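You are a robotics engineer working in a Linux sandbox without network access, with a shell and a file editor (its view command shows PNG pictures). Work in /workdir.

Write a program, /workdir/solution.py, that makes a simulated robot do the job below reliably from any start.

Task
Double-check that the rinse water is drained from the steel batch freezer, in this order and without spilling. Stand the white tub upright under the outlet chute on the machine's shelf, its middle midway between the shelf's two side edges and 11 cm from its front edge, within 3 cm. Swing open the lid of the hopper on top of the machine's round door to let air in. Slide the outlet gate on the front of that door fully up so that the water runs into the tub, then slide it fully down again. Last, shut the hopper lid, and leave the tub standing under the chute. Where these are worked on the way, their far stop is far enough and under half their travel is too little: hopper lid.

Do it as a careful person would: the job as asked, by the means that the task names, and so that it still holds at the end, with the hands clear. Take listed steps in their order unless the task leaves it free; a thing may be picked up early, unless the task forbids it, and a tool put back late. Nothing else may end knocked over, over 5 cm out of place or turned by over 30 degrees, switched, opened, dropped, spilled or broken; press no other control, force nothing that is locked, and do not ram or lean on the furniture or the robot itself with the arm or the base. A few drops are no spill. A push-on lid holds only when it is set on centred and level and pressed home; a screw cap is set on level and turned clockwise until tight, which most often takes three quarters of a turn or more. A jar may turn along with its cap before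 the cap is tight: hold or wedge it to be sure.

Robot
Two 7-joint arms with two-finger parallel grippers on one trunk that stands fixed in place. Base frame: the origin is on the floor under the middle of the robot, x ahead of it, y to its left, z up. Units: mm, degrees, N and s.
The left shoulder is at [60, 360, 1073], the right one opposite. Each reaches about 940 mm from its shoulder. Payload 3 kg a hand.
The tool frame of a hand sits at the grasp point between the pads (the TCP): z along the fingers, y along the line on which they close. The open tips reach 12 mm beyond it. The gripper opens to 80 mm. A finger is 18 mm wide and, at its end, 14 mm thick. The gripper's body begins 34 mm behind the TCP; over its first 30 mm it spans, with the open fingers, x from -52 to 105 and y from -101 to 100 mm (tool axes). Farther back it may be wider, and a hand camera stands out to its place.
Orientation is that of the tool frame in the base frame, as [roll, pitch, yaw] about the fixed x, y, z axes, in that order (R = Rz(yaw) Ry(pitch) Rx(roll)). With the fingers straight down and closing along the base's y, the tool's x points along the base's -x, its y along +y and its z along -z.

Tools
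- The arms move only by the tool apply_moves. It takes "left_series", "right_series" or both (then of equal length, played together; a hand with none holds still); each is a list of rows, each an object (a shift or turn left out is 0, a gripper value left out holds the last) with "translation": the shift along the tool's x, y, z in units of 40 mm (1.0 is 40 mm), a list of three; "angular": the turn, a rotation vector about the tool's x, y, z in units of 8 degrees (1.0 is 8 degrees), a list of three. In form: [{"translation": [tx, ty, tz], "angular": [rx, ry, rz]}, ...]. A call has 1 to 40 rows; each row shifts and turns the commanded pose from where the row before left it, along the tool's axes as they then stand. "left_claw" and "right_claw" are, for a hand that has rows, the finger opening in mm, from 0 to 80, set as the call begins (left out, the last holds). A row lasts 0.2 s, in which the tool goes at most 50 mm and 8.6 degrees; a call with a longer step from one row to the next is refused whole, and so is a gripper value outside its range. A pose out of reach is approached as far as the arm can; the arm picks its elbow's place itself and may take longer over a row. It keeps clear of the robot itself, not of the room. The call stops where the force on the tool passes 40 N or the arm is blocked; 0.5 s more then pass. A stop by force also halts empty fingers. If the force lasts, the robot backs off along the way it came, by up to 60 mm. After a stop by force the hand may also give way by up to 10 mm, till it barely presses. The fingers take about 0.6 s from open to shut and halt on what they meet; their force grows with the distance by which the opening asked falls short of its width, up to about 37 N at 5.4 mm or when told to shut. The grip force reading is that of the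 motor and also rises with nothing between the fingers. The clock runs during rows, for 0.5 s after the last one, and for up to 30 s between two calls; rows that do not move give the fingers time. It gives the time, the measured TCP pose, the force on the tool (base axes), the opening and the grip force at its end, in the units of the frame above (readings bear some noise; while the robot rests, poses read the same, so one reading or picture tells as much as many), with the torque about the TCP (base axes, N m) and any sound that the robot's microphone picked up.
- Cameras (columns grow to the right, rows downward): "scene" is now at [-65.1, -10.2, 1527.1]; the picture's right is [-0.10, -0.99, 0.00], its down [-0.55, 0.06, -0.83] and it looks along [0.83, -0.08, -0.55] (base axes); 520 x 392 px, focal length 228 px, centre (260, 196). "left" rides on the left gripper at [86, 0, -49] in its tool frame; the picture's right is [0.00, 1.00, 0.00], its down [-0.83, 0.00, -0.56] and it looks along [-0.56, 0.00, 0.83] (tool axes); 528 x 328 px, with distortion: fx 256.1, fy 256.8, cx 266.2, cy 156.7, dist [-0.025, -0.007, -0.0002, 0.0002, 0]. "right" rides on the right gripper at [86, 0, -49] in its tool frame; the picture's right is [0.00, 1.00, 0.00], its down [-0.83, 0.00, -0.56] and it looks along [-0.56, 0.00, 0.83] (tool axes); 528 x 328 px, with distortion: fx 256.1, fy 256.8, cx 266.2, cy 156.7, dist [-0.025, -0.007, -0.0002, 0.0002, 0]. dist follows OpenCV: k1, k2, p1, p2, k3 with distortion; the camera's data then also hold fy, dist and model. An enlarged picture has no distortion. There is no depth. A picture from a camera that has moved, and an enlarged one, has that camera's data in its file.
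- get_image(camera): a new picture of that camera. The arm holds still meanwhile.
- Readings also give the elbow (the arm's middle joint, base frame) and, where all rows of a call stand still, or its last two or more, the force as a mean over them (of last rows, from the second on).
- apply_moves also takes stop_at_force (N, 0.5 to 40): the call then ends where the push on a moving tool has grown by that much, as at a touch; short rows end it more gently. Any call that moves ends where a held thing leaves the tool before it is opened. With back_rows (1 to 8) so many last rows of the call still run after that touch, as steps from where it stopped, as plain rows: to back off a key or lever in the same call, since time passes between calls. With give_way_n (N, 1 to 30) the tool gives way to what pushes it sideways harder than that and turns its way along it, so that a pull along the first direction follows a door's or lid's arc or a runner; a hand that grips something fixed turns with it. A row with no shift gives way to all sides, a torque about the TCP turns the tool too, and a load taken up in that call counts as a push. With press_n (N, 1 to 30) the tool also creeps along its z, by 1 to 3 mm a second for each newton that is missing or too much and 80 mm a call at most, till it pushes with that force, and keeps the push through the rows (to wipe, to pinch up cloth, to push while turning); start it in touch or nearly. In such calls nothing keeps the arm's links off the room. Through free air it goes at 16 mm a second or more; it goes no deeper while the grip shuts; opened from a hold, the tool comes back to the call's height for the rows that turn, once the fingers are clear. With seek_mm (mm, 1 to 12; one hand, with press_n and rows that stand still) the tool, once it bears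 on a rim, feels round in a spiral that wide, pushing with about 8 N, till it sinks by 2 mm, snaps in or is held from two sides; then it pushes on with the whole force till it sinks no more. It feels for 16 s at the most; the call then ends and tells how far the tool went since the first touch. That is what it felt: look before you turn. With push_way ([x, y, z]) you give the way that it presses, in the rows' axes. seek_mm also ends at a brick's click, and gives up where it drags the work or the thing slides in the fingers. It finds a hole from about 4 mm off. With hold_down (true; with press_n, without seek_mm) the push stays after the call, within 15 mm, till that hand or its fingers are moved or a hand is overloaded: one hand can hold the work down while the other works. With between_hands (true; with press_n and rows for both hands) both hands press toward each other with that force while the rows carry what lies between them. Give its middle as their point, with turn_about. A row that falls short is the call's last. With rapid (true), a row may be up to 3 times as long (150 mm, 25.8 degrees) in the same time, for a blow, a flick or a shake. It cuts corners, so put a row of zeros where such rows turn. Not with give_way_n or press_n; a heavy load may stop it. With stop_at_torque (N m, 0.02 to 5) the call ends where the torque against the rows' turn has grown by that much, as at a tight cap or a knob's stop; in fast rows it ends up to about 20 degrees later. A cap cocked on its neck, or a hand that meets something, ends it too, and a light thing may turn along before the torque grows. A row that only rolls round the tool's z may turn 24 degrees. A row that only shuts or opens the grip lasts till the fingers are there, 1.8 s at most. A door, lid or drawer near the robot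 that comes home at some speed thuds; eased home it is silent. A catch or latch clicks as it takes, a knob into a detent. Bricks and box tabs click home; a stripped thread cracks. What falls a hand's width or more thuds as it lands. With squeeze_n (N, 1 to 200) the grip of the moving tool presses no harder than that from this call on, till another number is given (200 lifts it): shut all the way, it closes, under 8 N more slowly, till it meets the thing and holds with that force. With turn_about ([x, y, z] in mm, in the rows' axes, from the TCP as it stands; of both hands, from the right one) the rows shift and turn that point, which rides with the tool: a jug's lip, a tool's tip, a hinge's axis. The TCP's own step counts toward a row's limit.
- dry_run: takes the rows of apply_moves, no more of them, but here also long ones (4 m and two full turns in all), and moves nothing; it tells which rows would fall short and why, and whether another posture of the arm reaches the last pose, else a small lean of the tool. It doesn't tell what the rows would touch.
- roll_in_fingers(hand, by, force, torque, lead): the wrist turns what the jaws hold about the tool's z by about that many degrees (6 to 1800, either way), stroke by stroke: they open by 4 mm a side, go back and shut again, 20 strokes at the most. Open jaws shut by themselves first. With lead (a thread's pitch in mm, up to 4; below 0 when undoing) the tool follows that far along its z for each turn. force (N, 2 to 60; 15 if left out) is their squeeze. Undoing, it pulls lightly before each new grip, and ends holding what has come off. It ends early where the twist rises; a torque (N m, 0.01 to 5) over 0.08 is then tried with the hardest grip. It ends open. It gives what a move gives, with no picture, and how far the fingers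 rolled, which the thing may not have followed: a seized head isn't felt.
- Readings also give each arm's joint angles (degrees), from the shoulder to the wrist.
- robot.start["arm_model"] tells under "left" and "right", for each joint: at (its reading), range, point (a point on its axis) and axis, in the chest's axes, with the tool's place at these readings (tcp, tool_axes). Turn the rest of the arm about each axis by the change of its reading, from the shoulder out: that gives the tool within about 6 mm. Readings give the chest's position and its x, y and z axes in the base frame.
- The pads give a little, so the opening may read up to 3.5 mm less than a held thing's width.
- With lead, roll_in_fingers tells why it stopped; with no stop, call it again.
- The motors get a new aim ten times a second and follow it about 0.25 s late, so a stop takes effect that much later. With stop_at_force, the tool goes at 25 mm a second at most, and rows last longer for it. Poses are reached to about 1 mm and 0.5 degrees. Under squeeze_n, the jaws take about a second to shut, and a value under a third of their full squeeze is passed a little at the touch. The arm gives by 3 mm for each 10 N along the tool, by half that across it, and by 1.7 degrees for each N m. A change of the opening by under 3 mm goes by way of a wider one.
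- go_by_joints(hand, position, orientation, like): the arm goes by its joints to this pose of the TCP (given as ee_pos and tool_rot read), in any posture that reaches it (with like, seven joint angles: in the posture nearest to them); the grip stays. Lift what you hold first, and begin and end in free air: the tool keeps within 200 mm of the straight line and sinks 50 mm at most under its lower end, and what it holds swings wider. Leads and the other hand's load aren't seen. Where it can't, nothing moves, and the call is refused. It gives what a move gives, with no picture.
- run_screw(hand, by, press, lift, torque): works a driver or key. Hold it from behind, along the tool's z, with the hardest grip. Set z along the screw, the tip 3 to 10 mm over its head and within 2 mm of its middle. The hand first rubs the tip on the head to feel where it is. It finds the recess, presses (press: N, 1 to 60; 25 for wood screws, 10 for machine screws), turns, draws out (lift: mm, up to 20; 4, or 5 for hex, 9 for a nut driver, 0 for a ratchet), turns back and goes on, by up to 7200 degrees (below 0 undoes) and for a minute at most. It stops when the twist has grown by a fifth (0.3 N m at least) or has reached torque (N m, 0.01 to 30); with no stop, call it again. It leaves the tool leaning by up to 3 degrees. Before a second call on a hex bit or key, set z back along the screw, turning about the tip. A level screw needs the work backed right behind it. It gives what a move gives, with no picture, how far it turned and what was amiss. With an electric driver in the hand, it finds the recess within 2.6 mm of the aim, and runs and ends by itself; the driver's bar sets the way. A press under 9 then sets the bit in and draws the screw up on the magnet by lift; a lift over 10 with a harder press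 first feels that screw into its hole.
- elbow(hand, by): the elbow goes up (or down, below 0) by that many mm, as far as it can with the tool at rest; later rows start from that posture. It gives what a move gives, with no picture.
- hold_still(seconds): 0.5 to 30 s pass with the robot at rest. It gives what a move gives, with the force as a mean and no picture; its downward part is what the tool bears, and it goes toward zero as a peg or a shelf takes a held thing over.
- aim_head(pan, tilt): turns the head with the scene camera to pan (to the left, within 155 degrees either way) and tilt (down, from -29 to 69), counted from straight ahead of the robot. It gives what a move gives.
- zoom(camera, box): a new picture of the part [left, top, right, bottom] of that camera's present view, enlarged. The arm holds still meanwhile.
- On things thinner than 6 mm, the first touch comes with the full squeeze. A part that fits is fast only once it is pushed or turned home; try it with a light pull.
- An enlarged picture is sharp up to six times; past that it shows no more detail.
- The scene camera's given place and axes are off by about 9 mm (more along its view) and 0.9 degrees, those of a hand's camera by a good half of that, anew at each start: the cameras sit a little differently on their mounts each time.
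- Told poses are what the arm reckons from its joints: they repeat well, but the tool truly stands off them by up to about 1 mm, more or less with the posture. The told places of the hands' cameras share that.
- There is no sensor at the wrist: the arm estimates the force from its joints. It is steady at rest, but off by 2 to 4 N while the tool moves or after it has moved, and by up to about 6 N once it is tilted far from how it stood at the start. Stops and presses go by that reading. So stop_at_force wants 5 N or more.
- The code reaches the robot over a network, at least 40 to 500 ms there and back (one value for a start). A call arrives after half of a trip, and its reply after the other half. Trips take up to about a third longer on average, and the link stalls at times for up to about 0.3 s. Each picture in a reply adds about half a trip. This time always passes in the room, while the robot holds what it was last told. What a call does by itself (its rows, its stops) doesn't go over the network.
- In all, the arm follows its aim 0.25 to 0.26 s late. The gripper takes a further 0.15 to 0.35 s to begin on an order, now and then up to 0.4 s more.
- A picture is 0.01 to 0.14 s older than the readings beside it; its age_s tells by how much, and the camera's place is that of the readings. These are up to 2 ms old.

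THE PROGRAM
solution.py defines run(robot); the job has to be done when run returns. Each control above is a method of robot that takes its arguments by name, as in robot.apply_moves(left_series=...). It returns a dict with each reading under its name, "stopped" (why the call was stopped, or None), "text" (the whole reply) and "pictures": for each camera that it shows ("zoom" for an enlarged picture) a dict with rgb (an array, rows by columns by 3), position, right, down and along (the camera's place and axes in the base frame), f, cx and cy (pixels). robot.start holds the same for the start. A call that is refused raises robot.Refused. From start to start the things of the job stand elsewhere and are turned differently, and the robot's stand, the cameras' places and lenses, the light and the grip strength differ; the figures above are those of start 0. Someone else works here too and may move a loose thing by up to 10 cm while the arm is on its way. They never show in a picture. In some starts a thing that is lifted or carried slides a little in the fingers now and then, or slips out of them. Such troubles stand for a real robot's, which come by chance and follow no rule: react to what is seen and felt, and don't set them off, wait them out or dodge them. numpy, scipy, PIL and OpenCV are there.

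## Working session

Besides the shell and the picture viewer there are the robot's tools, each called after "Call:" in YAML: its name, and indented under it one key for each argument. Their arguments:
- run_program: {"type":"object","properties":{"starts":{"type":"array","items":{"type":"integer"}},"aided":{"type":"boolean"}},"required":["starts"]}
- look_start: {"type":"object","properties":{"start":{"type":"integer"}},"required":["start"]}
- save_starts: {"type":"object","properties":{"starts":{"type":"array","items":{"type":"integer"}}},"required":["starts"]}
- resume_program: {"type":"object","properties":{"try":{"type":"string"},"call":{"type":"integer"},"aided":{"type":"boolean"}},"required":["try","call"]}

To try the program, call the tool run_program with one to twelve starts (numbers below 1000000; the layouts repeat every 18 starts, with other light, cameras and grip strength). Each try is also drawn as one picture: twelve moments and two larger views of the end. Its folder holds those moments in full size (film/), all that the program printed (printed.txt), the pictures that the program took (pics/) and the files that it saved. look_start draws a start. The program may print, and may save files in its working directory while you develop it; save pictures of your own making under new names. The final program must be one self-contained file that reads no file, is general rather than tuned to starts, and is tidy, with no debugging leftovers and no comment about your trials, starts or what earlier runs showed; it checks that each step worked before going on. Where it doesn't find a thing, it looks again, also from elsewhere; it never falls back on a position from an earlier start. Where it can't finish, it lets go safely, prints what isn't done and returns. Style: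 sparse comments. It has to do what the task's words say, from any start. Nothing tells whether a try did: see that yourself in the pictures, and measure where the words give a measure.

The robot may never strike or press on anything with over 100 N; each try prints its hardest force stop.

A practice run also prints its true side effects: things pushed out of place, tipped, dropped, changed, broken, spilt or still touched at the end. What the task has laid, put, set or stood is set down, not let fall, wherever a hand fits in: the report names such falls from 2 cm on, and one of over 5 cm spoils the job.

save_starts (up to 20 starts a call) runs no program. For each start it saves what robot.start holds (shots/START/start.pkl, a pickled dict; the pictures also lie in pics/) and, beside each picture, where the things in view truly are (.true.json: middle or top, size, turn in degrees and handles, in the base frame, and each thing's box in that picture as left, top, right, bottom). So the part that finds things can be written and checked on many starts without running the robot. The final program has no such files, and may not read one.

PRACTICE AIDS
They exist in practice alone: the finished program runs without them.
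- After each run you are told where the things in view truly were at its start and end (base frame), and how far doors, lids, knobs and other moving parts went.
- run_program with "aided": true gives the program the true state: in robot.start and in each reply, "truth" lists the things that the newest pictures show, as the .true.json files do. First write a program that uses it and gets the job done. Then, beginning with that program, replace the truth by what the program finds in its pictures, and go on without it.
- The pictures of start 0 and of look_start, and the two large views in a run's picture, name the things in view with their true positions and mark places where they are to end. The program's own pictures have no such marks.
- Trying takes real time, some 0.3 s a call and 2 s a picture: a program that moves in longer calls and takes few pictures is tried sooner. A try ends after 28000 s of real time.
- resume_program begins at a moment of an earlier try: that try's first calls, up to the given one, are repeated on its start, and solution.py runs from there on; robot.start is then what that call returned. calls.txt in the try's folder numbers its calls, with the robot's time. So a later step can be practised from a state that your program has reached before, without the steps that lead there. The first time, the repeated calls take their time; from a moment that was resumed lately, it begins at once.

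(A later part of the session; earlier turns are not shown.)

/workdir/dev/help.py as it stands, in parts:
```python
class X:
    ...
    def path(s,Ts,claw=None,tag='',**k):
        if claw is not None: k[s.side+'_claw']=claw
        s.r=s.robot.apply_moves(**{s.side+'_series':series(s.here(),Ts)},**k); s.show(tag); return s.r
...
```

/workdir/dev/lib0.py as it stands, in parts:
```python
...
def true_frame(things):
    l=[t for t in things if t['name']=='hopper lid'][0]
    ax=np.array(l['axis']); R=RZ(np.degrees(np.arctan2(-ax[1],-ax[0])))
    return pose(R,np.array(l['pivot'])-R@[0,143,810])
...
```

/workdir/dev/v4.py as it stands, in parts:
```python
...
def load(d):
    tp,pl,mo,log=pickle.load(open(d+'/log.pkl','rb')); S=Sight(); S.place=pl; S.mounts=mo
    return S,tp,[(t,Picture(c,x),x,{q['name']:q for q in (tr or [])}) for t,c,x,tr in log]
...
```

```bash
cd /workdir; cat src/b_vision.py src/c_things.py
```

```text
class Picture:
    def __init__(self, camera, data):
        self.camera = camera
        axes = np.column_stack([data["right"], data["down"], data["along"]])
        self.told = pose(Rotation.from_matrix(axes).as_matrix(), data["position"])
        self.focal = np.array([data["f"], data.get("fy", data["f"])])
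        self.centre = np.array([data["cx"], data["cy"]]) - 0.5
        self.distortion = np.asarray(data.get("dist", np.zeros(5)), float)
        self.fingers = np.inf if camera == "scene" else 0.3
        rgb = cv2.GaussianBlur(np.asarray(data["rgb"], np.float32), (0, 0), 0.6)
        self.size = np.array(rgb.shape[1::-1])
        light = rgb.mean(axis=2)
        cast = np.median(rgb[light > 25] / light[light > 25][:, None], axis=0)
        red, green, blue = np.moveaxis(rgb / cast, 2, 0)
        self.layers = {"white": light, "red": red - (green + blue) / 2,
                       "blue": blue - (red + green) / 2}
        self.edges = None

    def project(self, local):
        """Pixels of points in the camera's axes, and which of them are in view."""
        flat = np.clip(local[..., :2] / np.maximum(local[..., 2:], 1.0), -1.6, 1.6)
        r2 = (flat ** 2).sum(axis=-1, keepdims=True)
        k1, k2, p1, p2 = self.distortion[:4]
        skew = np.array([p2, p1])
        flat = flat * (1 + k1 * r2 + k2 * r2 ** 2 + 2 * (flat @ skew)[..., None]) + skew * r2
        pixels = flat * self.focal + self.centre
        inside = ((pixels > 3) & (pixels < self.size - 4)).all(axis=-1)
        hidden = (flat[..., 1] > self.fingers) & (np.abs(flat[..., 0]) > 0.25)
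        return pixels, inside & ~hidden & (local[..., 2] > 1)

    def read(self, layer, pixels):
        return map_coordinates(self.layers[layer], [pixels[..., 1], pixels[..., 0]],
                               order=1, mode="nearest")


def label_edges():
    """Points along the labels' edges, the directions into the labels, and their colours."""
    points, inward, colours = [], [], []
    for colour, y, (left, right, bottom, top), sides in LABELS:
        edges = {"l": ((left, bottom), (left, top), (1, 0, 0)),
                 "r": ((right, bottom), (right, top), (-1, 0, 0)),
                 "b": ((left, bottom), (right, bottom), (0, 0, 1)),
                 "t": ((left, top), (right, top), (0, 0, -1))}
        for first, last, direction in (edges[side] for side in sides):
            count = int(np.hypot(*np.subtract(last, first)) / 8)
            for x, z in np.linspace(first, last, count + 2)[1:-1]:
                points.append((x, y, z))
                inward.append(direction)
                colours.append(colour)
    return np.array(points), np.array(inward, float), np.array(colours)


def label_match(picture, camera, places):
    """How well the coloured labels show for each machine place: 1 for each that fits fully."""
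    angle = np.radians(places[:, 3:])
    to_camera = np.linalg.inv(camera)
    total = np.zeros(len(places))
    for colour, y, (left, right, bottom, top), _ in LABELS[:3]:
        xs = np.linspace(left + 12, right - 12, int((right - left) / 35) + 1)
        zs = np.linspace(bottom + 8, top - 8, 3)
        inside = [(x, z) for x in xs for z in zs]
        around = [(x, z) for x in xs for z in (bottom - 16, top + 16)]
        around += [(x, z) for x in (left - 16, right + 16) for z in zs]
        for points, sign in ((inside, 1), (around, -1)):
            x, z = np.transpose(points)
            offsets = np.stack([x * np.cos(angle) - y * np.sin(angle),
                                x * np.sin(angle) + y * np.cos(angle), z + 0 * angle], axis=-1)
            pixels, seen = picture.project(apply(to_camera, places[:, None, :3] + offsets))
            tint = picture.read(colour, pixels) / (picture.read("white", pixels) + 20)
            full = 0.2 if colour == "blue" else 0.5
            total += sign * (np.clip(tint / full - 0.3, 0, 1) * seen).mean(axis=1)
    return total


def grid(*axes):
    return np.stack(np.meshgrid(*axes, indexing="ij"), axis=-1).reshape(-1, len(axes))


class Sight:
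    """The machine's place in the base frame and the cameras' true mounts, and what follows."""

    def __init__(self):
        self.place = None
        self.mounts = {}
        self.spread = np.inf

    @property
    def frame(self):
        return machine_frame(self.place)

    def camera(self, picture):
        return picture.told @ small_motion(self.mounts.get(picture.camera, np.zeros(6)))

    def viewpoint(self, picture):
        return np.linalg.inv(self.frame) @ self.camera(picture)

    def project(self, picture, points):
        return picture.project(apply(np.linalg.inv(self.viewpoint(picture)), points))

    def search(self, picture):
        """Find the machine roughly, wherever it stands before the robot."""
        places = grid(np.arange(350, 1050, 20.0), np.arange(-560, 561, 20.0), [SHELF_HEIGHT],
                      np.arange(-170, -9, 8.0))
        scores = np.concatenate([label_match(picture, self.camera(picture), part)
                                 for part in np.array_split(places, 12)])
        match, place = max((self.search_near(picture, places[i]) for i in np.argsort(-scores)[:6]),
                           key=lambda found: found[0])
        if match > 1.1:
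            self.place = place
        return match > 1.1

    def search_near(self, picture, place):
        steps = np.arange(-32, 33, 8.0)
        for _ in range(3):
            places = grid(place[0] + steps, place[1] + steps, SHELF_HEIGHT + np.arange(-12, 13, 6),
                          place[3] + np.arange(-6, 7, 2.0))
            scores = label_match(picture, self.camera(picture), places)
            place = places[scores.argmax()]
        return scores.max(), place

    def find_edges(self, picture, reach):
        """The labels' edges within `reach` mm of where they are expected."""
        points, inward, colours = label_edges()
        pixels, seen = self.project(picture, points)
        along = self.project(picture, points + np.cross(inward, [0, 1, 0]))[0] - pixels
        normals = along[:, ::-1] * [1, -1] / (np.linalg.norm(along, axis=1, keepdims=True) + 1e-9)
        scale = ((self.project(picture, points + inward)[0] - pixels) * normals).sum(axis=1)
        normals *= np.sign(scale)[:, None]
        window = np.clip(reach * np.abs(scale), 1.5, 20)
        steps = np.arange(-23, 23.1, 0.25)
        lines = pixels[:, None] + steps[:, None] * normals[:, None]
        profiles = np.zeros(lines.shape[:2])
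        for colour in picture.layers:
            profiles[colours == colour] = picture.read(colour, lines[colours == colour])
        slopes = 4 * gaussian_filter1d(profiles, 2, axis=1, order=1)
        best = np.where(np.abs(steps) <= window[:, None], slopes, -np.inf).argmax(axis=1)
        before, peak, after = (slopes[np.arange(len(best)), best + k] for k in (-1, 0, 1))
        shift = steps[best] + 0.125 * (before - after) / np.minimum(before - 2 * peak + after, -1e-6)
        clear = seen & (peak > np.maximum(before, after))
        clear &= np.where(colours == "white", (peak > 8) & (reach < 7), peak > 3)
        return points[clear], (pixels + shift[:, None] * normals)[clear], normals[clear]

    def fit(self, pictures):
        """Fit the machine's place and the cameras' mounts to the labels in all the pictures."""
        cameras = sorted({picture.camera for picture in pictures})
        mount_doubt = np.array([3.0, 3.0, 5.0, 0.4, 0.4, 0.4])
        arm_doubt = np.array([0.5, 0.5, 0.5, 0.06, 0.06, 0.06])
        doubt = np.array([mount_doubt * (1.7 if name == "scene" else 1) for name in cameras]
                         + [arm_doubt] * len(pictures))
        values = np.concatenate([self.place] + [self.mounts.get(name, np.zeros(6)) for name in cameras]
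                                + [np.zeros(6)] * len(pictures))

        def misfit(values):
            frame, errors = machine_frame(values), values[4:].reshape(-1, 6)
            misses = []
            for picture, own in zip(pictures, errors[len(cameras):]):
                points, pixels, normals = picture.edges
                camera = picture.told @ small_motion(errors[cameras.index(picture.camera)] + own)
                expected = picture.project(apply(np.linalg.inv(camera) @ frame, points))[0]
                misses.append(((expected - pixels) * normals).sum(axis=1))
            misses = np.concatenate(misses)
            robust = np.sign(misses) * np.sqrt(np.log1p((misses / 0.6) ** 2))
            return np.concatenate([robust, (errors / doubt).ravel(), [(values[2] - SHELF_HEIGHT) / 3]])

        fresh = [picture for picture in pictures if picture.edges is None]
        for reach in (20, 12, 6, 3, 3):
            for picture in fresh if reach > 3 else pictures:
                picture.edges = self.find_edges(picture, reach)
            solution = least_squares(misfit, values, max_nfev=15)
            values = solution.x
            self.place = values[:4]
            self.mounts.update(zip(cameras, values[4:].reshape(-1, 6)))
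        count = sum(len(picture.edges[0]) for picture in pictures)
        fitting = (np.abs(solution.fun[:count]) < 1).sum()
        covariance = np.linalg.inv(solution.jac.T @ solution.jac + 1e-9 * np.eye(len(values)))
        self.spread = np.sqrt(np.diag(covariance)[:3].max())
        return fitting > 60 * len(pictures) and fitting > 0.7 * count


    def tub_match(self, picture, centres, margin):
        """For each centre, how much brighter it is just inside a tub's outline than just outside."""
        eye = self.viewpoint(picture)[:3, 3]
        inner, inner_seen = self.project(picture, tub_outline(centres, eye, -margin))
        outer, outer_seen = self.project(picture, tub_outline(centres, eye, margin))
        inner, outer = picture.read("white", inner), picture.read("white", outer)
        return np.clip((inner - outer) / (0.3 * inner + 10), -0.5, 1), inner_seen & outer_seen

    def find_tub(self, picture, near=(0.0, 0.0), reach=190):
        """The middle of the tub as it stands on the shelf, or None."""
        centre = np.asarray(near, float)
        for step in (8, 3, 1):
            offsets = np.arange(-reach, reach + 1, step)
            centres = centre + grid(offsets, offsets)
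            contrast, seen = self.tub_match(picture, centres, step + 0.5)
            centre = centres[(contrast * seen).sum(axis=1).argmax()]
            reach = 2 * step
        return centre if self.tub_is_at(picture, centre) else None

    def tub_is_at(self, picture, centre):
        contrast, seen = self.tub_match(picture, centre[None], 4)
        return seen.sum() > 15 and (contrast[seen] > 0.25).mean() > 0.6

    def lid_angle(self, picture):
        """How far the lid stands open; 0 where no raised lid shows, as it then lies shut."""
        angles = np.arange(60, LID_STOP + 1, 1.5)
        scores = []
        for angle in angles:
            rings = np.array([lid_outline(angle, grow) for grow in (-7.5, -2.5, 2.5)])
            light = picture.read("white", self.project(picture, rings)[0])
            within, across = np.minimum(np.abs(np.diff(light, axis=0)) / (0.2 * light[1] + 5), 1)
            scores.append((across - within).mean())
        return angles[np.argmax(scores)] if max(scores) > 0.4 else 0.0

    def gate_height(self, picture):
        """How far the gate stands up, from the glint along the two level bars of its loop."""
        heights = np.arange(-6, GATE_TRAVEL + 7, 1.0)
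        offsets = grid(heights, [-LOOP_HALF[1], LOOP_HALF[1]], [-1, 2.5, 6], np.arange(-44, 45, 2.0))
        points = LOOP_MIDDLE + np.column_stack([offsets[:, 3], 0 * offsets[:, 0],
                                                offsets[:, :3].sum(axis=1)])
        light = picture.read("white", self.project(picture, points)[0]).reshape(len(heights), 2, 3, -1)
        glint = (light[:, :, 1] - light[:, :, ::2].max(axis=2)) / (light.mean(axis=2) + 10)
        scores = np.median(glint, axis=2).min(axis=1)
        return heights[scores.argmax()] if scores.max() > 0.05 else None


def lid_outline(angle, grow):
    """Points round the raised lid and its tab, grown by so many mm."""
    bearing = np.radians(np.arange(-50, 72, 6.0))
    cos, sin = np.cos(bearing), np.sin(bearing)
    radius = grow + LID_HALF / (cos ** 3 + np.abs(sin) ** 3) ** (1 / 3)
    half = [*zip(radius * cos, LID_MIDDLE + radius * sin)]
    half += [(TAB_WIDTH / 2 + grow, out) for out in np.arange(TAB_END - 16, TAB_END - 3, 4)]
    half += [(x, TAB_END + grow) for x in (2, 6, 10)]
    flat = np.array([(side * x, -out, 0) for x, out in half for side in (-1, 1)])
    return HINGE + flat @ turn("x", -angle).T


def tub_outline(centres, eye, grow):
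    """Points round the silhouettes of tubs, grown by so many mm: foot, both flanks, far rim."""
    taper = (TUB_TOP - TUB_FOOT) / TUB_HEIGHT
    away = eye[:2] - centres
    distance = np.linalg.norm(away, axis=1, keepdims=True) + 1e-6
    half = np.arccos(np.minimum((TUB_FOOT + taper * eye[2]) / distance, 1))
    t = np.linspace(0.04, 0.96, 20)
    angles = np.hstack([half * (2 * t - 1), half + 0 * t, -half + 0 * t,
                        half + 2 * (np.pi - half) * t]) + np.arctan2(away[:, 1:], away[:, :1])
    flank = 0.95 * TUB_HEIGHT * t
    heights = np.concatenate([0 * t + 4 - grow, flank, flank, 0 * t + TUB_HEIGHT + grow])
    radii = grow + np.concatenate([0 * t + TUB_FOOT, TUB_FOOT + taper * flank,
                                   TUB_FOOT + taper * flank, 0 * t + TUB_RIM])
    return np.stack([centres[:, :1] + radii * np.cos(angles),
                     centres[:, 1:] + radii * np.sin(angles), heights + 0 * angles], axis=-1)
```

```bash
cd /workdir; cat dev/wrap.py dev/mk.sh dev/sum.py dev/lib0.py; ls runs | tail -20; ls runs/014_start13
```

```text
_run = run
def run(robot):
    import pickle, sys
    np.set_printoptions(precision=1, suppress=True, linewidth=200)
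    log = []; lines = []
    def tplace(things):
        l=[t for t in things if t['name']=='hopper lid'][0]
        ax=np.array(l['axis']); yaw=np.degrees(np.arctan2(-ax[1],-ax[0]))
        return np.r_[np.array(l['pivot'])-turn('z',yaw)@[0,143,810],yaw]
    aided = 'truth' in robot.start
    tp = tplace(robot.start['truth']) if aided else None
    J = []
    old = Job.__init__
    def init(s, r): old(s, r); J.append(s)
    Job.__init__ = init
    class W:
        start = robot.start; Refused = robot.Refused
        def __getattr__(s, n):
            def call(**k):
                r = getattr(robot, n)(**k)
                f = sys._getframe(1); names = []
                while f and f.f_code.co_name != 'run': names.append(f.f_code.co_name); f = f.f_back
                tag = '/'.join(x for x in names[::-1] if x not in ('follow','move','travel','shift','<genexpr>','<lambda>'))
                j = J[0]; Mi = np.linalg.inv(machine_frame(tp if aided else j.sight.place if j.sight.place is not None else np.zeros(4)))
                tr = {t['name']: t for t in r.get('truth', [])}
                st = [(k2[:6], tr[k2]['now']) for k2 in ('hopper lid', 'outlet gate', 'barrel door') if k2 in tr]
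                tb = [(apply(Mi, t['centre']), t['tilt']) for k2, t in tr.items() if 'white ice' in k2]
                if n == 'apply_moves':
                    sd = 'left' if 'left_series' in k else 'right'
                    lines.append(f"{r['clock']} {tag} {sd[0]} {apply(Mi, r[sd+'_ee_pos'])} F{Mi[:3,:3]@r[sd+'_force']} w{r[sd+'_width']} q{np.round(r[sd+'_joint angles']).astype(int)} {r['stopped'] or ''} {[v for q,v in r.items() if 'sound' in q or 'hear' in q] or ''} {st} {tb}")
                    if r['stopped']: print('STOP', lines[-1][:200])
                    if 'short' in r['text'].split('short white')[0]: lines.append('   SHORT '+str([v for q,v in r.items() if 'short' in q])[:200]); print(tag, lines[-1])
                elif n in ('get_image', 'zoom'):
                    c = k['camera']; log.append((tag, c, r['pictures']['zoom' if n == 'zoom' else c], r.get('truth')))
                    lines.append(f"   pic{len(log)-1} {tag} {c} {st} {tb}")
                elif n == 'dry_run': lines.append('   dry ' + r['text'][:200])
                else: lines.append(f"{r.get('clock')} {tag} {n} {[v for q,v in r.items() if 'sound' in q or 'hear' in q] or ''}")
                return r
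            return call
    try: _run(W())
    finally:
        Job.__init__ = old
        S = J[0].sight
        if aided and S.place is not None: print('err', turn('z', tp[3]).T @ (S.place - tp)[:3], round(S.place[3] - tp[3], 2), round(S.spread, 1))
        pickle.dump((tp, S.place, S.mounts, log), open('log.pkl', 'wb')); open('trace.txt', 'w').write('\n'.join(lines))
#!/bin/bash
cd /workdir; cat src/a_model.py src/b_vision.py src/c_things.py src/d_hand.py src/e_job.py "$@" > solution.py; python3 -c "import solution"
import sys,re,glob,numpy as np
for d in sys.argv[1:]:
    L=open(d+'/trace.txt').read().split('\n'); Q=[];F=[]
    for l in L:
        m=re.search(r'F\[([^\]]*)\] w\S+ q\[([^\]]*)\]',l)
        if m: Q.append([int(x) for x in m[2].split()]); F.append((round(float(np.linalg.norm([float(x) for x in m[1].split()])),1),l.split()[1].split('/')[-1]))
    Q=np.array(Q); tub=re.findall(r'array\(\[([^\]]*)\]',' '.join(L))
    print(d,'q6min',Q[:,5].min(),'q4',Q[:,3].min(),Q[:,3].max(),'Fmax',{n:max(f for f,k in F if k==n) for n in('carry_tub','swing_lid','slide_gate') if any(k==n for _,k in F)},'thud',[l.split()[1] for l in L if 'thud' in l],'grips',sum('carry_tub/set_claw' in l for l in L)//2,'looks',sum('locate_tub/look' in l and 'pic' in l for l in L),'water',sum('water/zoom' in l for l in L),'tub',tub[-1] if tub else '')
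import numpy as np, pickle, cv2
from scipy.spatial.transform import Rotation as Rot
from scipy.optimize import least_squares

def unit(v):
    v=np.asarray(v,float); return v/np.linalg.norm(v)
def rotv(v): return cv2.Rodrigues(np.asarray(v,float))[0]
def pose(R,p):
    T=np.eye(4); T[:3,:3]=R; T[:3,3]=p; return T
def tool(p,z,x):
    z=unit(z); x=unit(np.asarray(x,float)-np.dot(x,z)*z)
    return pose(np.c_[x,np.cross(z,x),z],p)
def RZ(d): return rotv([0,0,np.radians(d)])
def RX(d): return rotv([np.radians(d),0,0])
def RY(d): return rotv([0,np.radians(d),0])
CAM=pose(np.c_[[0,1,0],unit([-0.8276,0,-0.5613]),unit([-0.5613,0,0.8276])],[86,0,-49])
def look(eye,at,up):
    z=unit(np.subtract(at,eye)); d=-unit(np.asarray(up,float)-np.dot(up,z)*z)
    return pose(np.c_[np.cross(d,z),d,z],eye)@np.linalg.inv(CAM)

class Kin:
    def __init__(s,start,side):
        m=start['arm_model'][side]
        s.at=np.array(m['at']); s.lim=np.array(m['range']); c=np.array(start['chest position'])
        s.pt=np.array(m['point'])+c; s.ax=np.array([unit(a) for a in m['axis']])
        s.T0=pose(Rot.from_matrix(np.array(m['tool_axes']).T).as_matrix(),np.array(m['tcp'])+c)
    def fk(s,q):
        R=np.eye(3); t=np.zeros(3); P=[];A=[]
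        for a,p,d in zip(s.ax,s.pt,np.radians(q-s.at)):
            P.append(R@p+t); A.append(R@a)
            r=rotv(a*d); t=t+R@(p-r@p); R=R@r
        return pose(R,t)@s.T0,np.array(P),np.array(A)
    def ik(s,T,q0,n=60,centre=0.0):
        q=np.array(q0,float); mid=s.lim.mean(1); half=(s.lim[:,1]-s.lim[:,0])/2
        for i in range(n):
            F,P,A=s.fk(q)
            e=np.r_[(T[:3,3]-F[:3,3])/300,Rot.from_matrix(T[:3,:3]@F[:3,:3].T).as_rotvec()]
            if np.abs(e).max()<1e-3 and (centre==0 or i>n-10): break
            J=np.r_[np.cross(A,F[:3,3]-P).T/300,A.T]
            Ji=J.T@np.linalg.inv(J@J.T+1e-3*np.eye(6))
            dq=Ji@e
            if centre and i<n-10: dq+=(np.eye(7)-Ji@J)@(-centre*((q-mid)/half)**3)
            dq*=min(1,0.4/np.abs(dq).max())
            q=np.clip(q+np.degrees(dq),s.lim[:,0]+2,s.lim[:,1]-2)
        return q,np.abs(e).max()*300
    def margin(s,q): return np.minimum(q-s.lim[:,0],s.lim[:,1]-q).min()

def true_frame(things):
    l=[t for t in things if t['name']=='hopper lid'][0]
    ax=np.array(l['axis']); R=RZ(np.degrees(np.arctan2(-ax[1],-ax[0])))
    return pose(R,np.array(l['pivot'])-R@[0,143,810])
def reading(r,side): return pose(Rot.from_euler('xyz',r[side+'_tool_rot'],degrees=True).as_matrix(),r[side+'_ee_pos'])
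def rows_between(A,B,step=40,turn=7,n=None):
    w=Rot.from_matrix(A[:3,:3].T@B[:3,:3]).as_rotvec(); d=B[:3,3]-A[:3,3]
    n=n or max(1,int(np.ceil(max(np.linalg.norm(d)/step,np.degrees(np.linalg.norm(w))/turn))))
    return [pose(A[:3,:3]@rotv(w*k/n),A[:3,3]+d*k/n) for k in range(1,n+1)]
def series(A,Ts):
    out=[]
    for B in Ts:
        D=np.linalg.inv(A)@B
        out.append({'translation':(D[:3,3]/40).tolist(),'angular':(Rot.from_matrix(D[:3,:3]).as_rotvec(degrees=True)/8).tolist()}); A=B
    return out
004_start0
005_start14
005_start8
006_start0
007_start7
008_start4
009_start0
010_start11
012_start0
012_start10
012_start11
012_start14
012_start3
012_start7
013_start10
013_start11
013_start14
014_start13
014_start3
014_start7
calls.txt
film
film.png
log.pkl
pics
printed.txt
solution.py
trace.txt
```

```bash
cd /workdir; cat runs/014_start13/trace.txt | cut -c1-260 | head -90; cat runs/014_start13/calls.txt | head -50 | cut -c1-250
```

```text
4.3 find_machine/look_from_head aim_head 
5.5 find_machine/look_from_head hold_still 
   pic0 find_machine/look_from_head scene [('hopper', -0.0), ('outlet', -0.0)] [(array([-35.4,  62.4, 108. ]), 0)]
7.2 measure_machine/bring r [ 192.3 -214.   776.2] F[-0.8  0.4  0.5] w80.2 q[ 1 -6 -1 90  0 95  0]   [('hopper', -0.0), ('outlet', -0.0)] [(array([-35.4,  62.4, 108. ]), 0)]
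   dry every row is in reach
11.4 measure_machine r [  83.3 -158.2  861.1] F[-2.5  3.4 -1.6] w80.2 q[ 29 -34 -15 122  13  46 -91]   [('hopper', -0.0), ('outlet', -0.0), ('barrel', 0.0)] [(array([-35.4,  62.4, 108. ]), 0)]
12.7 measure_machine/look hold_still 
   pic1 measure_machine/look right [('hopper', -0.0), ('outlet', -0.0), ('barrel', 0.0)] [(array([-35.4,  62.4, 108. ]), 0)]
   dry every row is in reach
16.5 measure_machine r [ -60.8 -103.1  914.5] F[-0.3  3.1 -1.2] w80.2 q[ 19 -18   7  91  12  84 -21]   [('hopper', -0.0), ('outlet', -0.0), ('barrel', 0.0)] [(array([-35.4,  62.4, 108. ]), 0)]
17.8 measure_machine/look hold_still 
   pic2 measure_machine/look right [('hopper', -0.0), ('outlet', -0.0), ('barrel', 0.0)] [(array([-35.4,  62.4, 108. ]), 0)]
   dry every row is in reach
21.1 measure_machine r [-184.1 -115.1  778.2] F[-1.6  3.8 -3.4] w80.2 q[ 18 -47  26 145  44  22  26]   [('hopper', -0.0), ('outlet', -0.0), ('barrel', 0.0)] [(array([-35.4,  62.4, 108. ]), 0)]
22.4 measure_machine/look hold_still 
   pic3 measure_machine/look right [('hopper', -0.0), ('outlet', -0.0), ('barrel', 0.0)] [(array([-35.4,  62.4, 108. ]), 0)]
   dry every row is in reach
25.5 measure_machine r [ -79.3 -144.   648. ] F[-1.8  3.7 -0.2] w80.2 q[ 52 -42 -14 163  34   1 -46]   [('hopper', -0.0), ('outlet', -0.0), ('barrel', 0.0)] [(array([-35.4,  62.4, 108. ]), 0)]
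26.8 measure_machine/look hold_still 
   pic4 measure_machine/look right [('hopper', -0.0), ('outlet', -0.0), ('barrel', 0.0)] [(array([-35.4,  62.4, 108. ]), 0)]
30.8 place_tub r [ -59.6 -198.3  600.6] F[-0.9  3.6 -1.5] w80.2 q[ 23 -45   3 159  19  38 -31]   [('hopper', -0.0), ('outlet', -0.0), ('barrel', 0.0)] [(array([-35.4,  62.4, 108. ]), 0)]
33.8 place_tub/locate_tub r [ -58.8 -169.2  335.6] F[-1.8  4.5  0.8] w80.2 q[ 52   4 -12 155  74   2 -78]   [('hopper', -0.0), ('outlet', -0.0), ('barrel', 0.0)] [(array([-35.4,  62.4, 108. ]), 0)]
35.0 place_tub/locate_tub/look hold_still 
   pic5 place_tub/locate_tub/look right [('hopper', -0.0), ('outlet', -0.0), ('barrel', 0.0)] [(array([-35.4,  62.4, 108. ]), 0)]
37.8 place_tub/carry_tub r [-153.1 -128.3  301.1] F[-0.1  2.4  0.7] w80.2 q[ 82  16 -28 152  46  -1 -35]   [('hopper', -0.0), ('outlet', -0.0), ('barrel', 0.0)] [(array([-35.4,  62.4, 108. ]), 0)]
47.3 place_tub/carry_tub r [-154.1   64.7  246.5] F[-0.9  1.2  1.1] w80.2 q[ 73  44 -26 113  41  15 -29]   [('hopper', -0.0), ('outlet', -0.0), ('barrel', 0.0)] [(array([-35.4,  62.4, 108. ]), 0)]
48.5 place_tub/carry_tub/look hold_still 
   pic6 place_tub/carry_tub/look right [('hopper', -0.0), ('outlet', -0.0), ('barrel', 0.0)] [(array([-35.4,  62.4, 108. ]), 0)]
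51.0 place_tub/carry_tub r [-147.9   64.   242.7] F[-0.9  0.9 -1.4] w80.2 q[ 32  47  21 117  44 -26 -52]   [('hopper', -0.0), ('outlet', -0.0), ('barrel', 0.0)] [(array([-35.4,  62.4, 108. ]), 0)]
53.1 place_tub/carry_tub r [-148.1   64.4  207.9] F[-0.1  1.2 -0.7] w80.2 q[ 31  53  22 114  40 -28 -50]   [('hopper', -0.0), ('outlet', -0.0), ('barrel', 0.0)] [(array([-35.4,  62.4, 108. ]), 0)]
54.3 place_tub/carry_tub r [-139.9   63.8  208.1] F[-2.1  1.  -1.2] w80.2 q[ 30  53  22 115  39 -28 -50]   [('hopper', -0.0), ('outlet', -0.0), ('barrel', 0.0)] [(array([-35.4,  62.4, 108. ]), 0)]
56.8 place_tub/carry_tub/set_claw r [-139.7   63.9  207.9] F[-2.4  2.1 -0.5] w3.8 q[ 29  53  22 115  39 -28 -50]   [('hopper', -0.0), ('outlet', -0.0), ('barrel', 0.0)] [(array([-33.9,  70.9, 109. ]), 1)]
58.2 place_tub/carry_tub r [-140.1   64.7  219.8] F[-1.8  2.3 -3.9] w3.8 q[ 30  51  22 116  40 -27 -50]   [('hopper', -0.0), ('outlet', -0.0), ('barrel', 0.0)] [(array([-34.6,  71.6, 121. ]), 1)]
62.3 place_tub/carry_tub r [-139.9  -13.7  220.9] F[-1.8  3.1 -1.5] w3.8 q[ 51  43  -8 135  -1 -33   1]   [('hopper', -0.0), ('outlet', -0.0), ('barrel', 0.0)] [(array([-34.6,  -6.2, 122. ]), 1)]
   SHORT []
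63.5 place_tub/carry_tub r [-135.2  -17.5  222.2] F[-1.6  3.8 -2.7] w3.0 q[ 46  42  -3 136   3 -33  -5]   [('hopper', -0.0), ('outlet', -0.0), ('barrel', 0.0)] [(array([-29.7, -12.6, 122. ]), 2)]
   SHORT []
64.6 place_tub/carry_tub r [-135.1  -16.9  217.7] F[-2.   3.4 -2. ] w3.0 q[ 47  43  -4 135   2 -33  -4]   [('hopper', -0.0), ('outlet', -0.0), ('barrel', 0.0)] [(array([-29. , -11.9, 118. ]), 2)]
   SHORT []
67.4 place_tub/carry_tub/set_claw r [-134.6  -17.   217.4] F[-1.   1.7 -0.3] w80.2 q[ 46  43  -4 135   2 -33  -4]   [('hopper', -0.0), ('outlet', -0.0), ('barrel', 0.0)] [(array([-25.5, -21. , 108. ]), 0)]
68.5 place_tub/carry_tub r [-142.3  -17.5  217.3] F[-0.   1.3 -1.9] w80.2 q[ 48  43  -4 135   3 -33  -4]   [('hopper', -0.0), ('outlet', -0.0), ('barrel', 0.0)] [(array([-25.5, -21. , 108. ]), 0)]
70.1 place_tub/carry_tub r [-142.7  -17.4  241.7] F[-1.8  2.6  0.8] w80.2 q[ 48  39  -4 138   3 -31  -4]   [('hopper', -0.0), ('outlet', -0.0), ('barrel', 0.0)] [(array([-25.5, -21. , 108. ]), 0)]
71.6 place_tub/carry_tub r [-182.7   15.6  254.8] F[-1.9  1.3 -0.2] w80.2 q[ 63  34 -14 126   9   8  -3]   [('hopper', -0.0), ('outlet', -0.0), ('barrel', 0.0)] [(array([-25.5, -21. , 108. ]), 0)]
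73.0 place_tub/carry_tub r [-153.5  -17.   246. ] F[-2.   3.3  0.3] w80.2 q[ 56  32 -10 132   9   0  -7]   [('hopper', -0.0), ('outlet', -0.0), ('barrel', 0.0)] [(array([-25.5, -21. , 108. ]), 0)]
74.5 place_tub/carry_tub r [-153.2 -130.2  300. ] F[-2.5  1.3  0.1] w80.2 q[ 68  13 -21 156   8  -4  -6]   [('hopper', -0.0), ('outlet', -0.0), ('barrel', 0.0)] [(array([-25.5, -21. , 108. ]), 0)]
76.5 place_tub/locate_tub r [ -58.9 -169.3  334.5] F[-1.9  2.5 -0.4] w80.2 q[-39   8  62 163 -13  -6 -10]   [('hopper', -0.0), ('outlet', -0.0), ('barrel', 0.0)] [(array([-25.5, -21. , 108. ]), 0)]
77.8 place_tub/locate_tub/look hold_still 
   pic7 place_tub/locate_tub/look right [('hopper', -0.0), ('outlet', -0.0), ('barrel', 0.0)] [(array([-25.5, -21. , 108. ]), 0)]
80.3 place_tub/carry_tub r [-153.4 -130.4  300.3] F[-0.6  1.1  0.5] w80.2 q[ 68  13 -21 156   9  -4  -7]   [('hopper', -0.0), ('outlet', -0.0), ('barrel', 0.0)] [(array([-25.5, -21. , 108. ]), 0)]
86.1 place_tub/carry_tub r [-154.2  -18.1  245.6] F[-1.6  1.1 -0.3] w80.2 q[ 56  32 -10 133   9   0  -7]   [('hopper', -0.0), ('outlet', -0.0), ('barrel', 0.0)] [(array([-25.5, -21. , 108. ]), 0)]
87.3 place_tub/carry_tub/look hold_still 
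   pic8 place_tub/carry_tub/look right [('hopper', -0.0), ('outlet', -0.0), ('barrel', 0.0)] [(array([-25.5, -21. , 108. ]), 0)]
89.4 place_tub/carry_tub r [-139.6  -18.2  242.1] F[-2.3  2.2 -2.2] w80.2 q[ 43  39   0 138   7 -32 -10]   [('hopper', -0.0), ('outlet', -0.0), ('barrel', 0.0)] [(array([-25.5, -21. , 108. ]), 0)]
91.2 place_tub/carry_tub r [-140.4  -17.8  224.9] F[-0.5  2.5 -0.8] w80.2 q[ 48  42  -5 136   2 -33  -3]   [('hopper', -0.0), ('outlet', -0.0), ('barrel', 0.0)] [(array([-25.5, -21. , 108. ]), 0)]
   SHORT []
92.3 place_tub/carry_tub r [-131.9  -17.5  224.8] F[-0.   3.4 -0.9] w80.2 q[ 46  42  -4 136   0 -33  -3]   [('hopper', -0.0), ('outlet', -0.0), ('barrel', 0.0)] [(array([-25.5, -21. , 108. ]), 0)]
95.0 place_tub/carry_tub/set_claw r [-132.2  -17.5  224.8] F[ 1.1  3.5 -1. ] w2.7 q[ 46  42  -4 136   0 -33  -3]   [('hopper', -0.0), ('outlet', -0.0), ('barrel', 0.0)] [(array([-26.2, -20.3, 108. ]), 1)]
96.4 place_tub/carry_tub r [-132.7  -17.3  236.8] F[-3.2  2.9 -4. ] w2.7 q[ 46  40  -4 137   0 -32  -4]   [('hopper', -0.0), ('outlet', -0.0), ('barrel', 0.0)] [(array([-34.6, -18.9, 113. ]), 4)]
97.5 place_tub/carry_tub r [-132.4  -22.9  236.5] F[-2.3  4.5 -4.7] w2.7 q[ 46  40  -5 138   0 -32  -4]   [('hopper', -0.0), ('outlet', -0.0), ('barrel', 0.0)] [(array([-34.6, -24.6, 113. ]), 4)]
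98.9 place_tub/carry_tub r [-125.2  -29.4  238.3] F[ 0.7  2.7 -2.1] w2.7 q[ 43  39  -2 139   2 -33  -7]   [('hopper', -0.0), ('outlet', -0.0), ('barrel', 0.0)] [(array([-28.3, -32.4, 114. ]), 4)]
   SHORT []
100.3 place_tub/carry_tub r [-124.9  -28.4  228.9] F[-0.8  3.3 -2.1] w2.3 q[ 44  40  -3 138   0 -33  -5]   [('hopper', -0.0), ('outlet', -0.0), ('barrel', 0.0)] [(array([-22.6, -30.9, 109. ]), 1)]
102.9 place_tub/carry_tub/set_claw r [-125.   -28.3  228.7] F[-0.1  3.  -1. ] w80.2 q[ 44  40  -3 138   0 -33  -5]   [('hopper', -0.0), ('outlet', -0.0), ('barrel', 0.0)] [(array([-24.7, -31.7, 108. ]), 0)]
104.8 place_tub/carry_tub r [-132.6  -29.3  228.6] F[-1.   2.7 -0.8] w80.2 q[ 47  40  -5 138  -1 -33  -2]   [('hopper', -0.0), ('outlet', -0.0), ('barrel', 0.0)] [(array([-24.7, -31.7, 108. ]), 0)]
106.6 place_tub/carry_tub r [-133.6  -29.   242.1] F[-1.9  3.9 -1.3] w80.2 q[ 47  38  -6 140  -1 -32  -2]   [('hopper', -0.0), ('outlet', -0.0), ('barrel', 0.0)] [(array([-24.7, -31.7, 108. ]), 0)]
108.2 place_tub/carry_tub r [-173.3   -7.7  266.4] F[0.6 1.6 2.4] w80.2 q[ 60  30 -13 131   5   6  -1]   [('hopper', -0.0), ('outlet', -0.0), ('barrel', 0.0)] [(array([-24.7, -31.7, 108. ]), 0)]
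109.5 place_tub/carry_tub r [-154.4  -29.   245.6] F[-0.5  1.3  0.6] w80.2 q[ 56  31 -10 135   5   0  -3]   [('hopper', -0.0), ('outlet', -0.0), ('barrel', 0.0)] [(array([-24.7, -31.7, 108. ]), 0)]
110.9 place_tub/carry_tub r [-154.3 -129.8  300.3] F[-0.8  2.4  1.1] w80.2 q[ 68  13 -22 156   3  -3  -2]   [('hopper', -0.0), ('outlet', -0.0), ('barrel', 0.0)] [(array([-24.7, -31.7, 108. ]), 0)]
112.8 place_tub/locate_tub r [ -59.8 -169.9  335.7] F[-2.3  2.8 -0.2] w80.2 q[-39   8  62 163 -18  -5  -6]   [('hopper', -0.0), ('outlet', -0.0), ('barrel', 0.0)] [(array([-24.7, -31.7, 108. ]), 0)]
114.1 place_tub/locate_tub/look hold_still 
   pic9 place_tub/locate_tub/look right [('hopper', -0.0), ('outlet', -0.0), ('barrel', 0.0)] [(array([-24.7, -31.7, 108. ]), 0)]
116.6 place_tub/carry_tub r [-152.5 -130.3  300.6] F[-0.9  2.3  0. ] w80.2 q[ 70  13 -24 156   4  -3  -3]   [('hopper', -0.0), ('outlet', -0.0), ('barrel', 0.0)] [(array([-24.7, -31.7, 108. ]), 0)]
121.9 place_tub/carry_tub r [-154.7  -31.7  245.9] F[-1.2  2.2  0.4] w80.2 q[ 57  31 -11 135   5  -1  -3]   [('hopper', -0.0), ('outlet', -0.0), ('barrel', 0.0)] [(array([-24.7, -31.7, 108. ]), 0)]
123.1 place_tub/carry_tub/look hold_still 
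   pic10 place_tub/carry_tub/look right [('hopper', -0.0), ('outlet', -0.0), ('barrel', 0.0)] [(array([-24.7, -31.7, 108. ]), 0)]
125.1 place_tub/carry_tub r [-139.3  -31.9  241.5] F[-0.8  3.   0.9] w80.2 q[ 51  32  -8 137   4  -9  -5]   [('hopper', -0.0), ('outlet', -0.0), ('barrel', 0.0)] [(array([-24.7, -31.7, 108. ]), 0)]
127.4 place_tub/carry_tub r [-138.7  -31.4  202.9] F[-1.6  1.9 -0.3] w80.2 q[ 50  39  -6 134   4 -13  -4]   [('hopper', -0.0), ('outlet', -0.0), ('barrel', 0.0)] [(array([-24.7, -31.7, 108. ]), 0)]
128.5 place_tub/carry_tub r [-130.3  -31.3  203.1] F[-1.1  2.3  0. ] w80.2 q[ 48  39  -6 134   4 -13  -5]   [('hopper', -0.0), ('outlet', -0.0), ('barrel', 0.0)] [(array([-24.7, -31.7, 108. ]), 0)]
130.9 place_tub/carry_tub/set_claw r [-130.5  -31.2  203. ] F[-2.2  1.8  0. ] w2.7 q[ 47  39  -5 134   3 -13  -5]   [('hopper', -0.0), ('outlet', -0.0), ('barrel', 0.0)] [(array([-25.5, -32.4, 109. ]), 1)]
132.4 place_tub/carry_tub r [-130.7  -31.3  215.3] F[-2.9  3.  -3.1] w2.7 q[ 48  37  -6 135   4 -12  -5]   [('hopper', -0.0), ('outlet', -0.0), ('barrel', 0.0)] [(array([-25.5, -32.4, 122. ]), 1)]
133.3 place_tub/carry_tub r [-130.7  -31.2  215.3] F[-3.   3.3 -2.5] w2.7 q[ 48  37  -6 135   4 -12  -5]   [('hopper', -0.0), ('outlet', -0.0), ('barrel', 0.0)] [(array([-25.5, -32.4, 122. ]), 1)]
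135.4 place_tub/carry_tub r [-107.2  -49.3  214.9] F[-1.3  1.1 -2.8] w2.7 q[ 44  36  -4 138   1 -14  -6]   [('hopper', -0.0), ('outlet', -0.0), ('barrel', 0.0)] [(array([ -1.4, -50.7, 122. ]), 1)]
136.8 place_tub/carry_tub r [-107.3  -49.3  203.6] F[ 0.6  1.6 -2.2] w2.7 q[ 44  38  -4 137   1 -15  -6]   [('hopper', -0.0), ('outlet', -0.0), ('barrel', 0.0)] [(array([ -1.4, -50.7, 111. ]), 1)]
139.1 place_tub/carry_tub/set_claw r [-106.8  -49.3  202.9] F[0.3 1.3 0.8] w79.8 q[ 44  38  -5 137   1 -15  -6]   [('hopper', -0.0), ('outlet', -0.0), ('barrel', 0.0)] [(array([ -0.7, -50. , 108. ]), 0)]
140.3 place_tub/carry_tub r [-114.7  -49.6  203.3] F[-0.4  3.   0.1] w79.8 q[ 45  38  -5 137   2 -15  -6]   [('hopper', -0.0), ('outlet', -0.0), ('barrel', 0.0)] [(array([ -0.7, -50. , 108. ]), 0)]
141.8 place_tub/carry_tub r [-114.2  -49.3  241.3] F[-0.4  1.2  0. ] w79.8 q[ 46  31  -6 140   2 -11  -6]   [('hopper', -0.0), ('outlet', -0.0), ('barrel', 0.0)] [(array([ -0.7, -50. , 108. ]), 0)]
143.1 place_tub/carry_tub r [-154.9  -49.3  245.6] F[-1.2  2.3  0.3] w79.8 q[ 56  30 -11 139   6  -3  -3]   [('hopper', -0.0), ('outlet', -0.0), ('barrel', 0.0)] [(array([ -0.7, -50. , 108. ]), 0)]
144.5 place_tub/carry_tub r [-154.4 -129.9  300.5] F[-1.2  1.5 -1. ] w79.8 q[ 68  13 -22 156   5  -4  -3]   [('hopper', -0.0), ('outlet', -0.0), ('barrel', 0.0)] [(array([ -0.7, -50. , 108. ]), 0)]
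146.5 place_tub/locate_tub r [ -59.8 -169.5  335.5] F[-0.9  0.2 -0.7] w79.8 q[-40   8  62 163 -17  -5  -7]   [('hopper', -0.0), ('outlet', -0.0), ('barrel', 0.0)] [(array([ -0.7, -50. , 108. ]), 0)]
147.7 place_tub/locate_tub/look hold_still 
1 4.3 s aim_head
2 5.5 s hold_still
3 5.8 s get_image
4 7.2 s apply_moves
5 7.4 s dry_run
6 11.4 s apply_moves
7 12.7 s hold_still
8 12.9 s get_image
9 13.8 s dry_run
10 16.5 s apply_moves
11 17.8 s hold_still
12 18.0 s get_image
13 18.4 s dry_run
14 21.1 s apply_moves
15 22.4 s hold_still
16 22.6 s get_image
17 23.0 s dry_run
18 25.5 s apply_moves
19 26.8 s hold_still
20 27.0 s get_image
21 30.8 s apply_moves
22 33.8 s apply_moves
23 35.0 s hold_still
24 35.4 s get_image
25 37.8 s apply_moves
26 47.3 s apply_moves
27 48.5 s hold_still
28 48.7 s get_image
29 51.0 s apply_moves
30 53.1 s apply_moves
31 54.3 s apply_moves
32 56.8 s apply_moves
33 58.2 s apply_moves
34 62.3 s apply_moves
35 63.5 s apply_moves
36 64.6 s apply_moves
37 67.4 s apply_moves
38 68.5 s apply_moves
39 70.1 s apply_moves
40 71.6 s apply_moves
41 73.0 s apply_moves
42 74.5 s apply_moves
43 76.5 s apply_moves
44 77.8 s hold_still
45 78.0 s get_image
46 80.3 s apply_moves
47 86.1 s apply_moves
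48 87.3 s hold_still
49 87.5 s get_image
50 89.4 s apply_moves
```

```bash
cd /workdir; ls dev; grep -l -i "chute\|clear" dev/*.py; python3 - <<'E'
import json,glob,numpy as np,sys
sys.path.insert(0,'dev')
from lib0 import *
for s in range(18):
    f=glob.glob(f'shots/{s}/pics/*scene*.true.json')[0]
    th=json.load(open(f)); th=th if isinstance(th,list) else th.get('things',th)
    M=true_frame(th); Mi=np.linalg.inv(M)
    t=[t for t in th if 'white ice' in t['name']][0]
    print(s,np.round(M[:3,3]),np.round((Mi@np.r_[t['centre'],1])[:3]))
E
```

```text
a.png
b.png
ba.py
ba2.py
cal0.npy
exp1.py
exp2.py
exp3.py
exp4.py
exp5.py
exp6.py
exp7.py
exp8.py
exp9.py
help.py
lib0.py
m0.png
m1.png
mk.sh
mont.py
ov.py
ov2.py
sum.py
t1.py
t2.py
t3.py
t4.py
tile.py
tr.py
tri.py
tv1.py
v1.py
v2.py
v3.py
v4.py
v5.py
v6.py
v7.py
wrap.py
0 [589.  -2. 530.] [-80.  40. 108.]
1 [624. -37. 530.] [-66.  63. 108.]
2 [589.  -2. 530.] [-36.  60. 108.]
3 [ 695. -108.  530.] [-64.  46. 108.]
4 [589.  -2. 530.] [-58.  33. 108.]
5 [624. -37. 530.] [-34.  34. 108.]
6 [624. -37. 530.] [-61.  27. 108.]
7 [ 624. -108.  530.] [-16.  54. 108.]
8 [ 624. -108.  530.] [-54.  55. 108.]
9 [624. -37. 530.] [-66.  54. 108.]
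10 [660.  -2. 530.] [-44.  27. 108.]
11 [615. -68. 530.] [-20.  54. 108.]
12 [660. -73. 530.] [-19.  33. 108.]
13 [589. -73. 530.] [-35.  62. 108.]
14 [599.  12. 530.] [-36.  38. 108.]
15 [589.  -2. 530.] [-77.  72. 108.]
16 [624. -37. 530.] [-35.  61. 108.]
17 [589. -73. 530.] [-49.  48. 108.]
```

```bash
cd /workdir; cat runs/014_start13/trace.txt | sed -n '90,200p' | sed 's/\[(.hopper.*//' | cut -c1-170
```

```text
147.7 place_tub/locate_tub/look hold_still 
   pic11 place_tub/locate_tub/look right 
151.0 place_tub r [ -58.5 -200.7  601. ] F[-2.1  2.1 -1. ] w79.8 q[-113   57  140  158  -39   45   11]   
153.4 open_lid/lid_angle r [   1.6 -151.5  879.9] F[-0.7  3.1 -1.4] w79.8 q[-103   57  143  129  -36   40    6]   
154.7 open_lid/lid_angle/look hold_still 
   pic12 open_lid/lid_angle/look right 
   dry every row is in reach
156.5 open_lid/swing_lid r [   1.3 -105.4  881.9] F[-0.8  3.2 -0.6] w47.9 q[-97  48 139 120 -34  43   5]   
157.6 open_lid/swing_lid r [  1.3 -56.  847.8] F[-1.1  3.1 -1.2] w47.9 q[-92  42 132 120 -34  36   5]   
160.7 open_lid/swing_lid r [  1.8  -6.6 813.2] F[-2.4  2.4 -0.3] w47.9 q[-86  35 124 118 -31  28   4]   
163.9 open_lid/swing_lid/set_claw r [  0.4  -6.3 813. ] F[-5.4 -0.1 -0.5] w31.9 q[-86  35 124 118 -31  28   4]   
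172.6 open_lid/swing_lid r [  0.6 168.3 953.2] F[-4.2 -2.3 -4.7] w31.9 q[-18  31  66  78 -27  -1   0]   
175.6 open_lid/swing_lid/set_claw r [  0.6 168.3 953.2] F[-0.4  5.2 -1.1] w47.9 q[-18  30  66  78 -27  -1   0]   
177.5 open_lid/swing_lid r [  1.7 110.  952.7] F[-1.2  5.7  0.9] w47.9 q[-41  26  84  93 -27  -5   1]   
179.4 open_lid/swing_lid r [   1.8 -104.8  881.4] F[-1.3  4.2 -1.9] w47.9 q[-97  48 139 121 -34  43   5]   
180.7 open_lid/lid_angle r [   1.1 -151.4  880.7] F[ 0.4  4.4 -1.9] w79.8 q[-102   57  143  129  -36   40    6]   
182.0 open_lid/lid_angle/look hold_still 
   pic13 open_lid/lid_angle/look right 
184.0 drain/gate_height r [   1.1 -130.4  760.5] F[-1.7  3.1  0.4] w79.8 q[-107   54  132  146  -47   15   10]   
185.3 drain/gate_height/look hold_still 
   pic14 drain/gate_height/look right 
   pic15 drain/check_tub/zoom scene 
190.9 drain/work_gate r [   1.2 -130.9  760.4] F[-1.6  2.8 -0.2] w30.0 q[-107   54  132  146  -47   15   10]   
192.3 drain/work_gate r [ 61.6 -56.3 725.8] F[-0.8  4.7 -2. ] w30.0 q[-91  44 114 135 -45   7   4]   
195.4 drain/work_gate r [ 61.5  -1.5 701.5] F[-0.8  2.4 -1.9] w30.0 q[-78  36 102 129 -43   1   4]   
197.6 drain/work_gate/set_claw r [ 59.7  -1.7 700.4] F[-4.6  2.8 -0.6] w9.1 q[-78  36 102 129 -43   0   5]   
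200.7 drain/work_gate/slide_gate r [ 60.1  -2.2 759.3] F[ -4.4   4.  -15.6] w9.1 q[-80  40 109 124 -41  11   4]   
202.0 drain/work_gate/slide_gate r [ 60.   -1.9 761.8] F[ -4.9   3.5 -15.5] w9.1 q[-80  40 109 124 -41  11   4]   
203.4 drain/work_gate/slide_gate r [ 60.5  -2.2 762.5] F[ -4.8   2.7 -18. ] w9.1 q[-80  40 110 124 -41  11   4]   
204.7 drain/work_gate/slide_gate r [ 60.5  -2.2 762.5] F[ -5.4   1.9 -23.4] w9.1 q[-80  40 110 124 -41  11   4]   
206.1 drain/work_gate/slide_gate r [ 60.5  -2.2 762.6] F[-3.7  4.7 -7.4] w9.1 q[-80  40 109 124 -41  11   4]   
216.8 drain/work_gate/wait_for_water hold_still 
   pic16 drain/work_gate/wait_for_water/zoom scene 
220.9 drain/work_gate/wait_for_water hold_still 
   pic17 drain/work_gate/wait_for_water/zoom scene 
225.1 drain/work_gate/wait_for_water hold_still 
   pic18 drain/work_gate/wait_for_water/zoom scene 
228.6 drain/work_gate/slide_gate r [ 60.9  -2.5 704.5] F[-1.6  5.4  1.2] w9.1 q[-78  36 102 129 -43   0   5]   
229.9 drain/work_gate/slide_gate r [ 60.8  -2.4 703. ] F[-1.8  5.3  2.6] w9.1 q[-78  36 102 129 -43   0   5]   
231.3 drain/work_gate/slide_gate r [ 60.7  -2.3 700.8] F[-2.1  6.1  2.2] w9.1 q[-78  36 102 129 -43   0   5]   
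232.7 drain/work_gate/slide_gate r [ 60.7  -2.3 700.7] F[-1.8  6.5  7.3] w9.1 q[-78  36 102 129 -43   0   4]   
234.0 drain/work_gate/slide_gate r [ 60.7  -2.3 700.6] F[-1.9  6.7 12.5] w9.1 q[-78  36 102 129 -43   0   4]   
235.3 drain/work_gate/slide_gate r [ 60.7  -2.5 700.6] F[-1.3  8.5 16.3] w9.1 q[-78  36 102 129 -43  -1   4]   
236.5 drain/work_gate/slide_gate r [ 60.7  -2.5 700.5] F[-2.4  6.2  4.3] w9.1 q[-78  36 102 129 -43  -1   5]   
239.4 drain/work_gate/set_claw r [ 60.8  -2.5 700.6] F[-1.1  4.2 -2.2] w30.0 q[-78  36 102 129 -42   0   5]   
241.2 drain/work_gate r [ 60.7 -55.8 720.8] F[-1.3  5.5 -2.2] w30.0 q[-92  43 114 136 -46   5   4]   
243.0 drain/gate_height r [   1.2 -130.9  760.5] F[-2.   3.8 -0.2] w80.2 q[-108   54  132  146  -47   14   11]   
244.3 drain/gate_height/look hold_still 
   pic19 drain/gate_height/look right 
246.2 shut_lid/lid_angle r [   0.7 -151.7  880.6] F[-2.3  5.4  0.4] w80.2 q[-102   57  142  129  -37   40    7]   
247.4 shut_lid/lid_angle/look hold_still 
   pic20 shut_lid/lid_angle/look right 
249.0 shut_lid/swing_lid r [   1.3 -104.7  882.2] F[-1.8  0.5 -2.6] w47.9 q[-96  48 139 120 -34  43   5]   
251.2 shut_lid/swing_lid r [  1.6 107.1 953.3] F[-1.5  5.7 -1.3] w47.9 q[-42  26  85  94 -27  -5   2]   
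254.6 shut_lid/swing_lid r [  0.6 167.6 953.5] F[-1.6  4.3 -1.2] w47.9 q[-18  30  66  78 -27  -1   0]   
257.7 shut_lid/swing_lid/set_claw r [  0.4 168.  953.6] F[-2.6  4.7  2. ] w31.9 q[-18  30  66  78 -27  -2   0]   
266.5 shut_lid/swing_lid r [  1.8  -5.9 813.3] F[1.6 3.6 3.7] w31.9 q[-85  35 124 118 -31  29   4]   
268.8 shut_lid/swing_lid/set_claw r [  1.8  -5.9 813.3] F[-0.2  1.9 -0.9] w47.9 q[-85  35 124 118 -31  29   4]   
270.6 shut_lid/swing_lid r [  0.9 -55.3 846.3] F[-1.2  2.1  0. ] w47.9 q[-92  42 132 120 -33  36   5]   
271.8 shut_lid/swing_lid r [   1.8 -105.1  881.4] F[-0.5  3.5 -0.7] w47.9 q[-97  48 139 121 -34  43   5]   
273.4 shut_lid/lid_angle r [   1.9 -151.2  881. ] F[-0.8  2.2 -2. ] w80.2 q[-102   57  143  129  -37   40    6]   
274.7 shut_lid/lid_angle/look hold_still 
   pic21 shut_lid/lid_angle/look right 
278.0 finish/park r [ 193.  -215.8  776.2] F[-2.8  0.5  1.5] w80.2 q[-102   18  115   90  -16   97   12]   
278.9 finish/park r [ 193.2 -215.4  776. ] F[-2.3  0.8  1.7] w80.2 q[-102   18  115   90  -16   97   12]   
   pic22 finish/check_tub/zoom scene 
```

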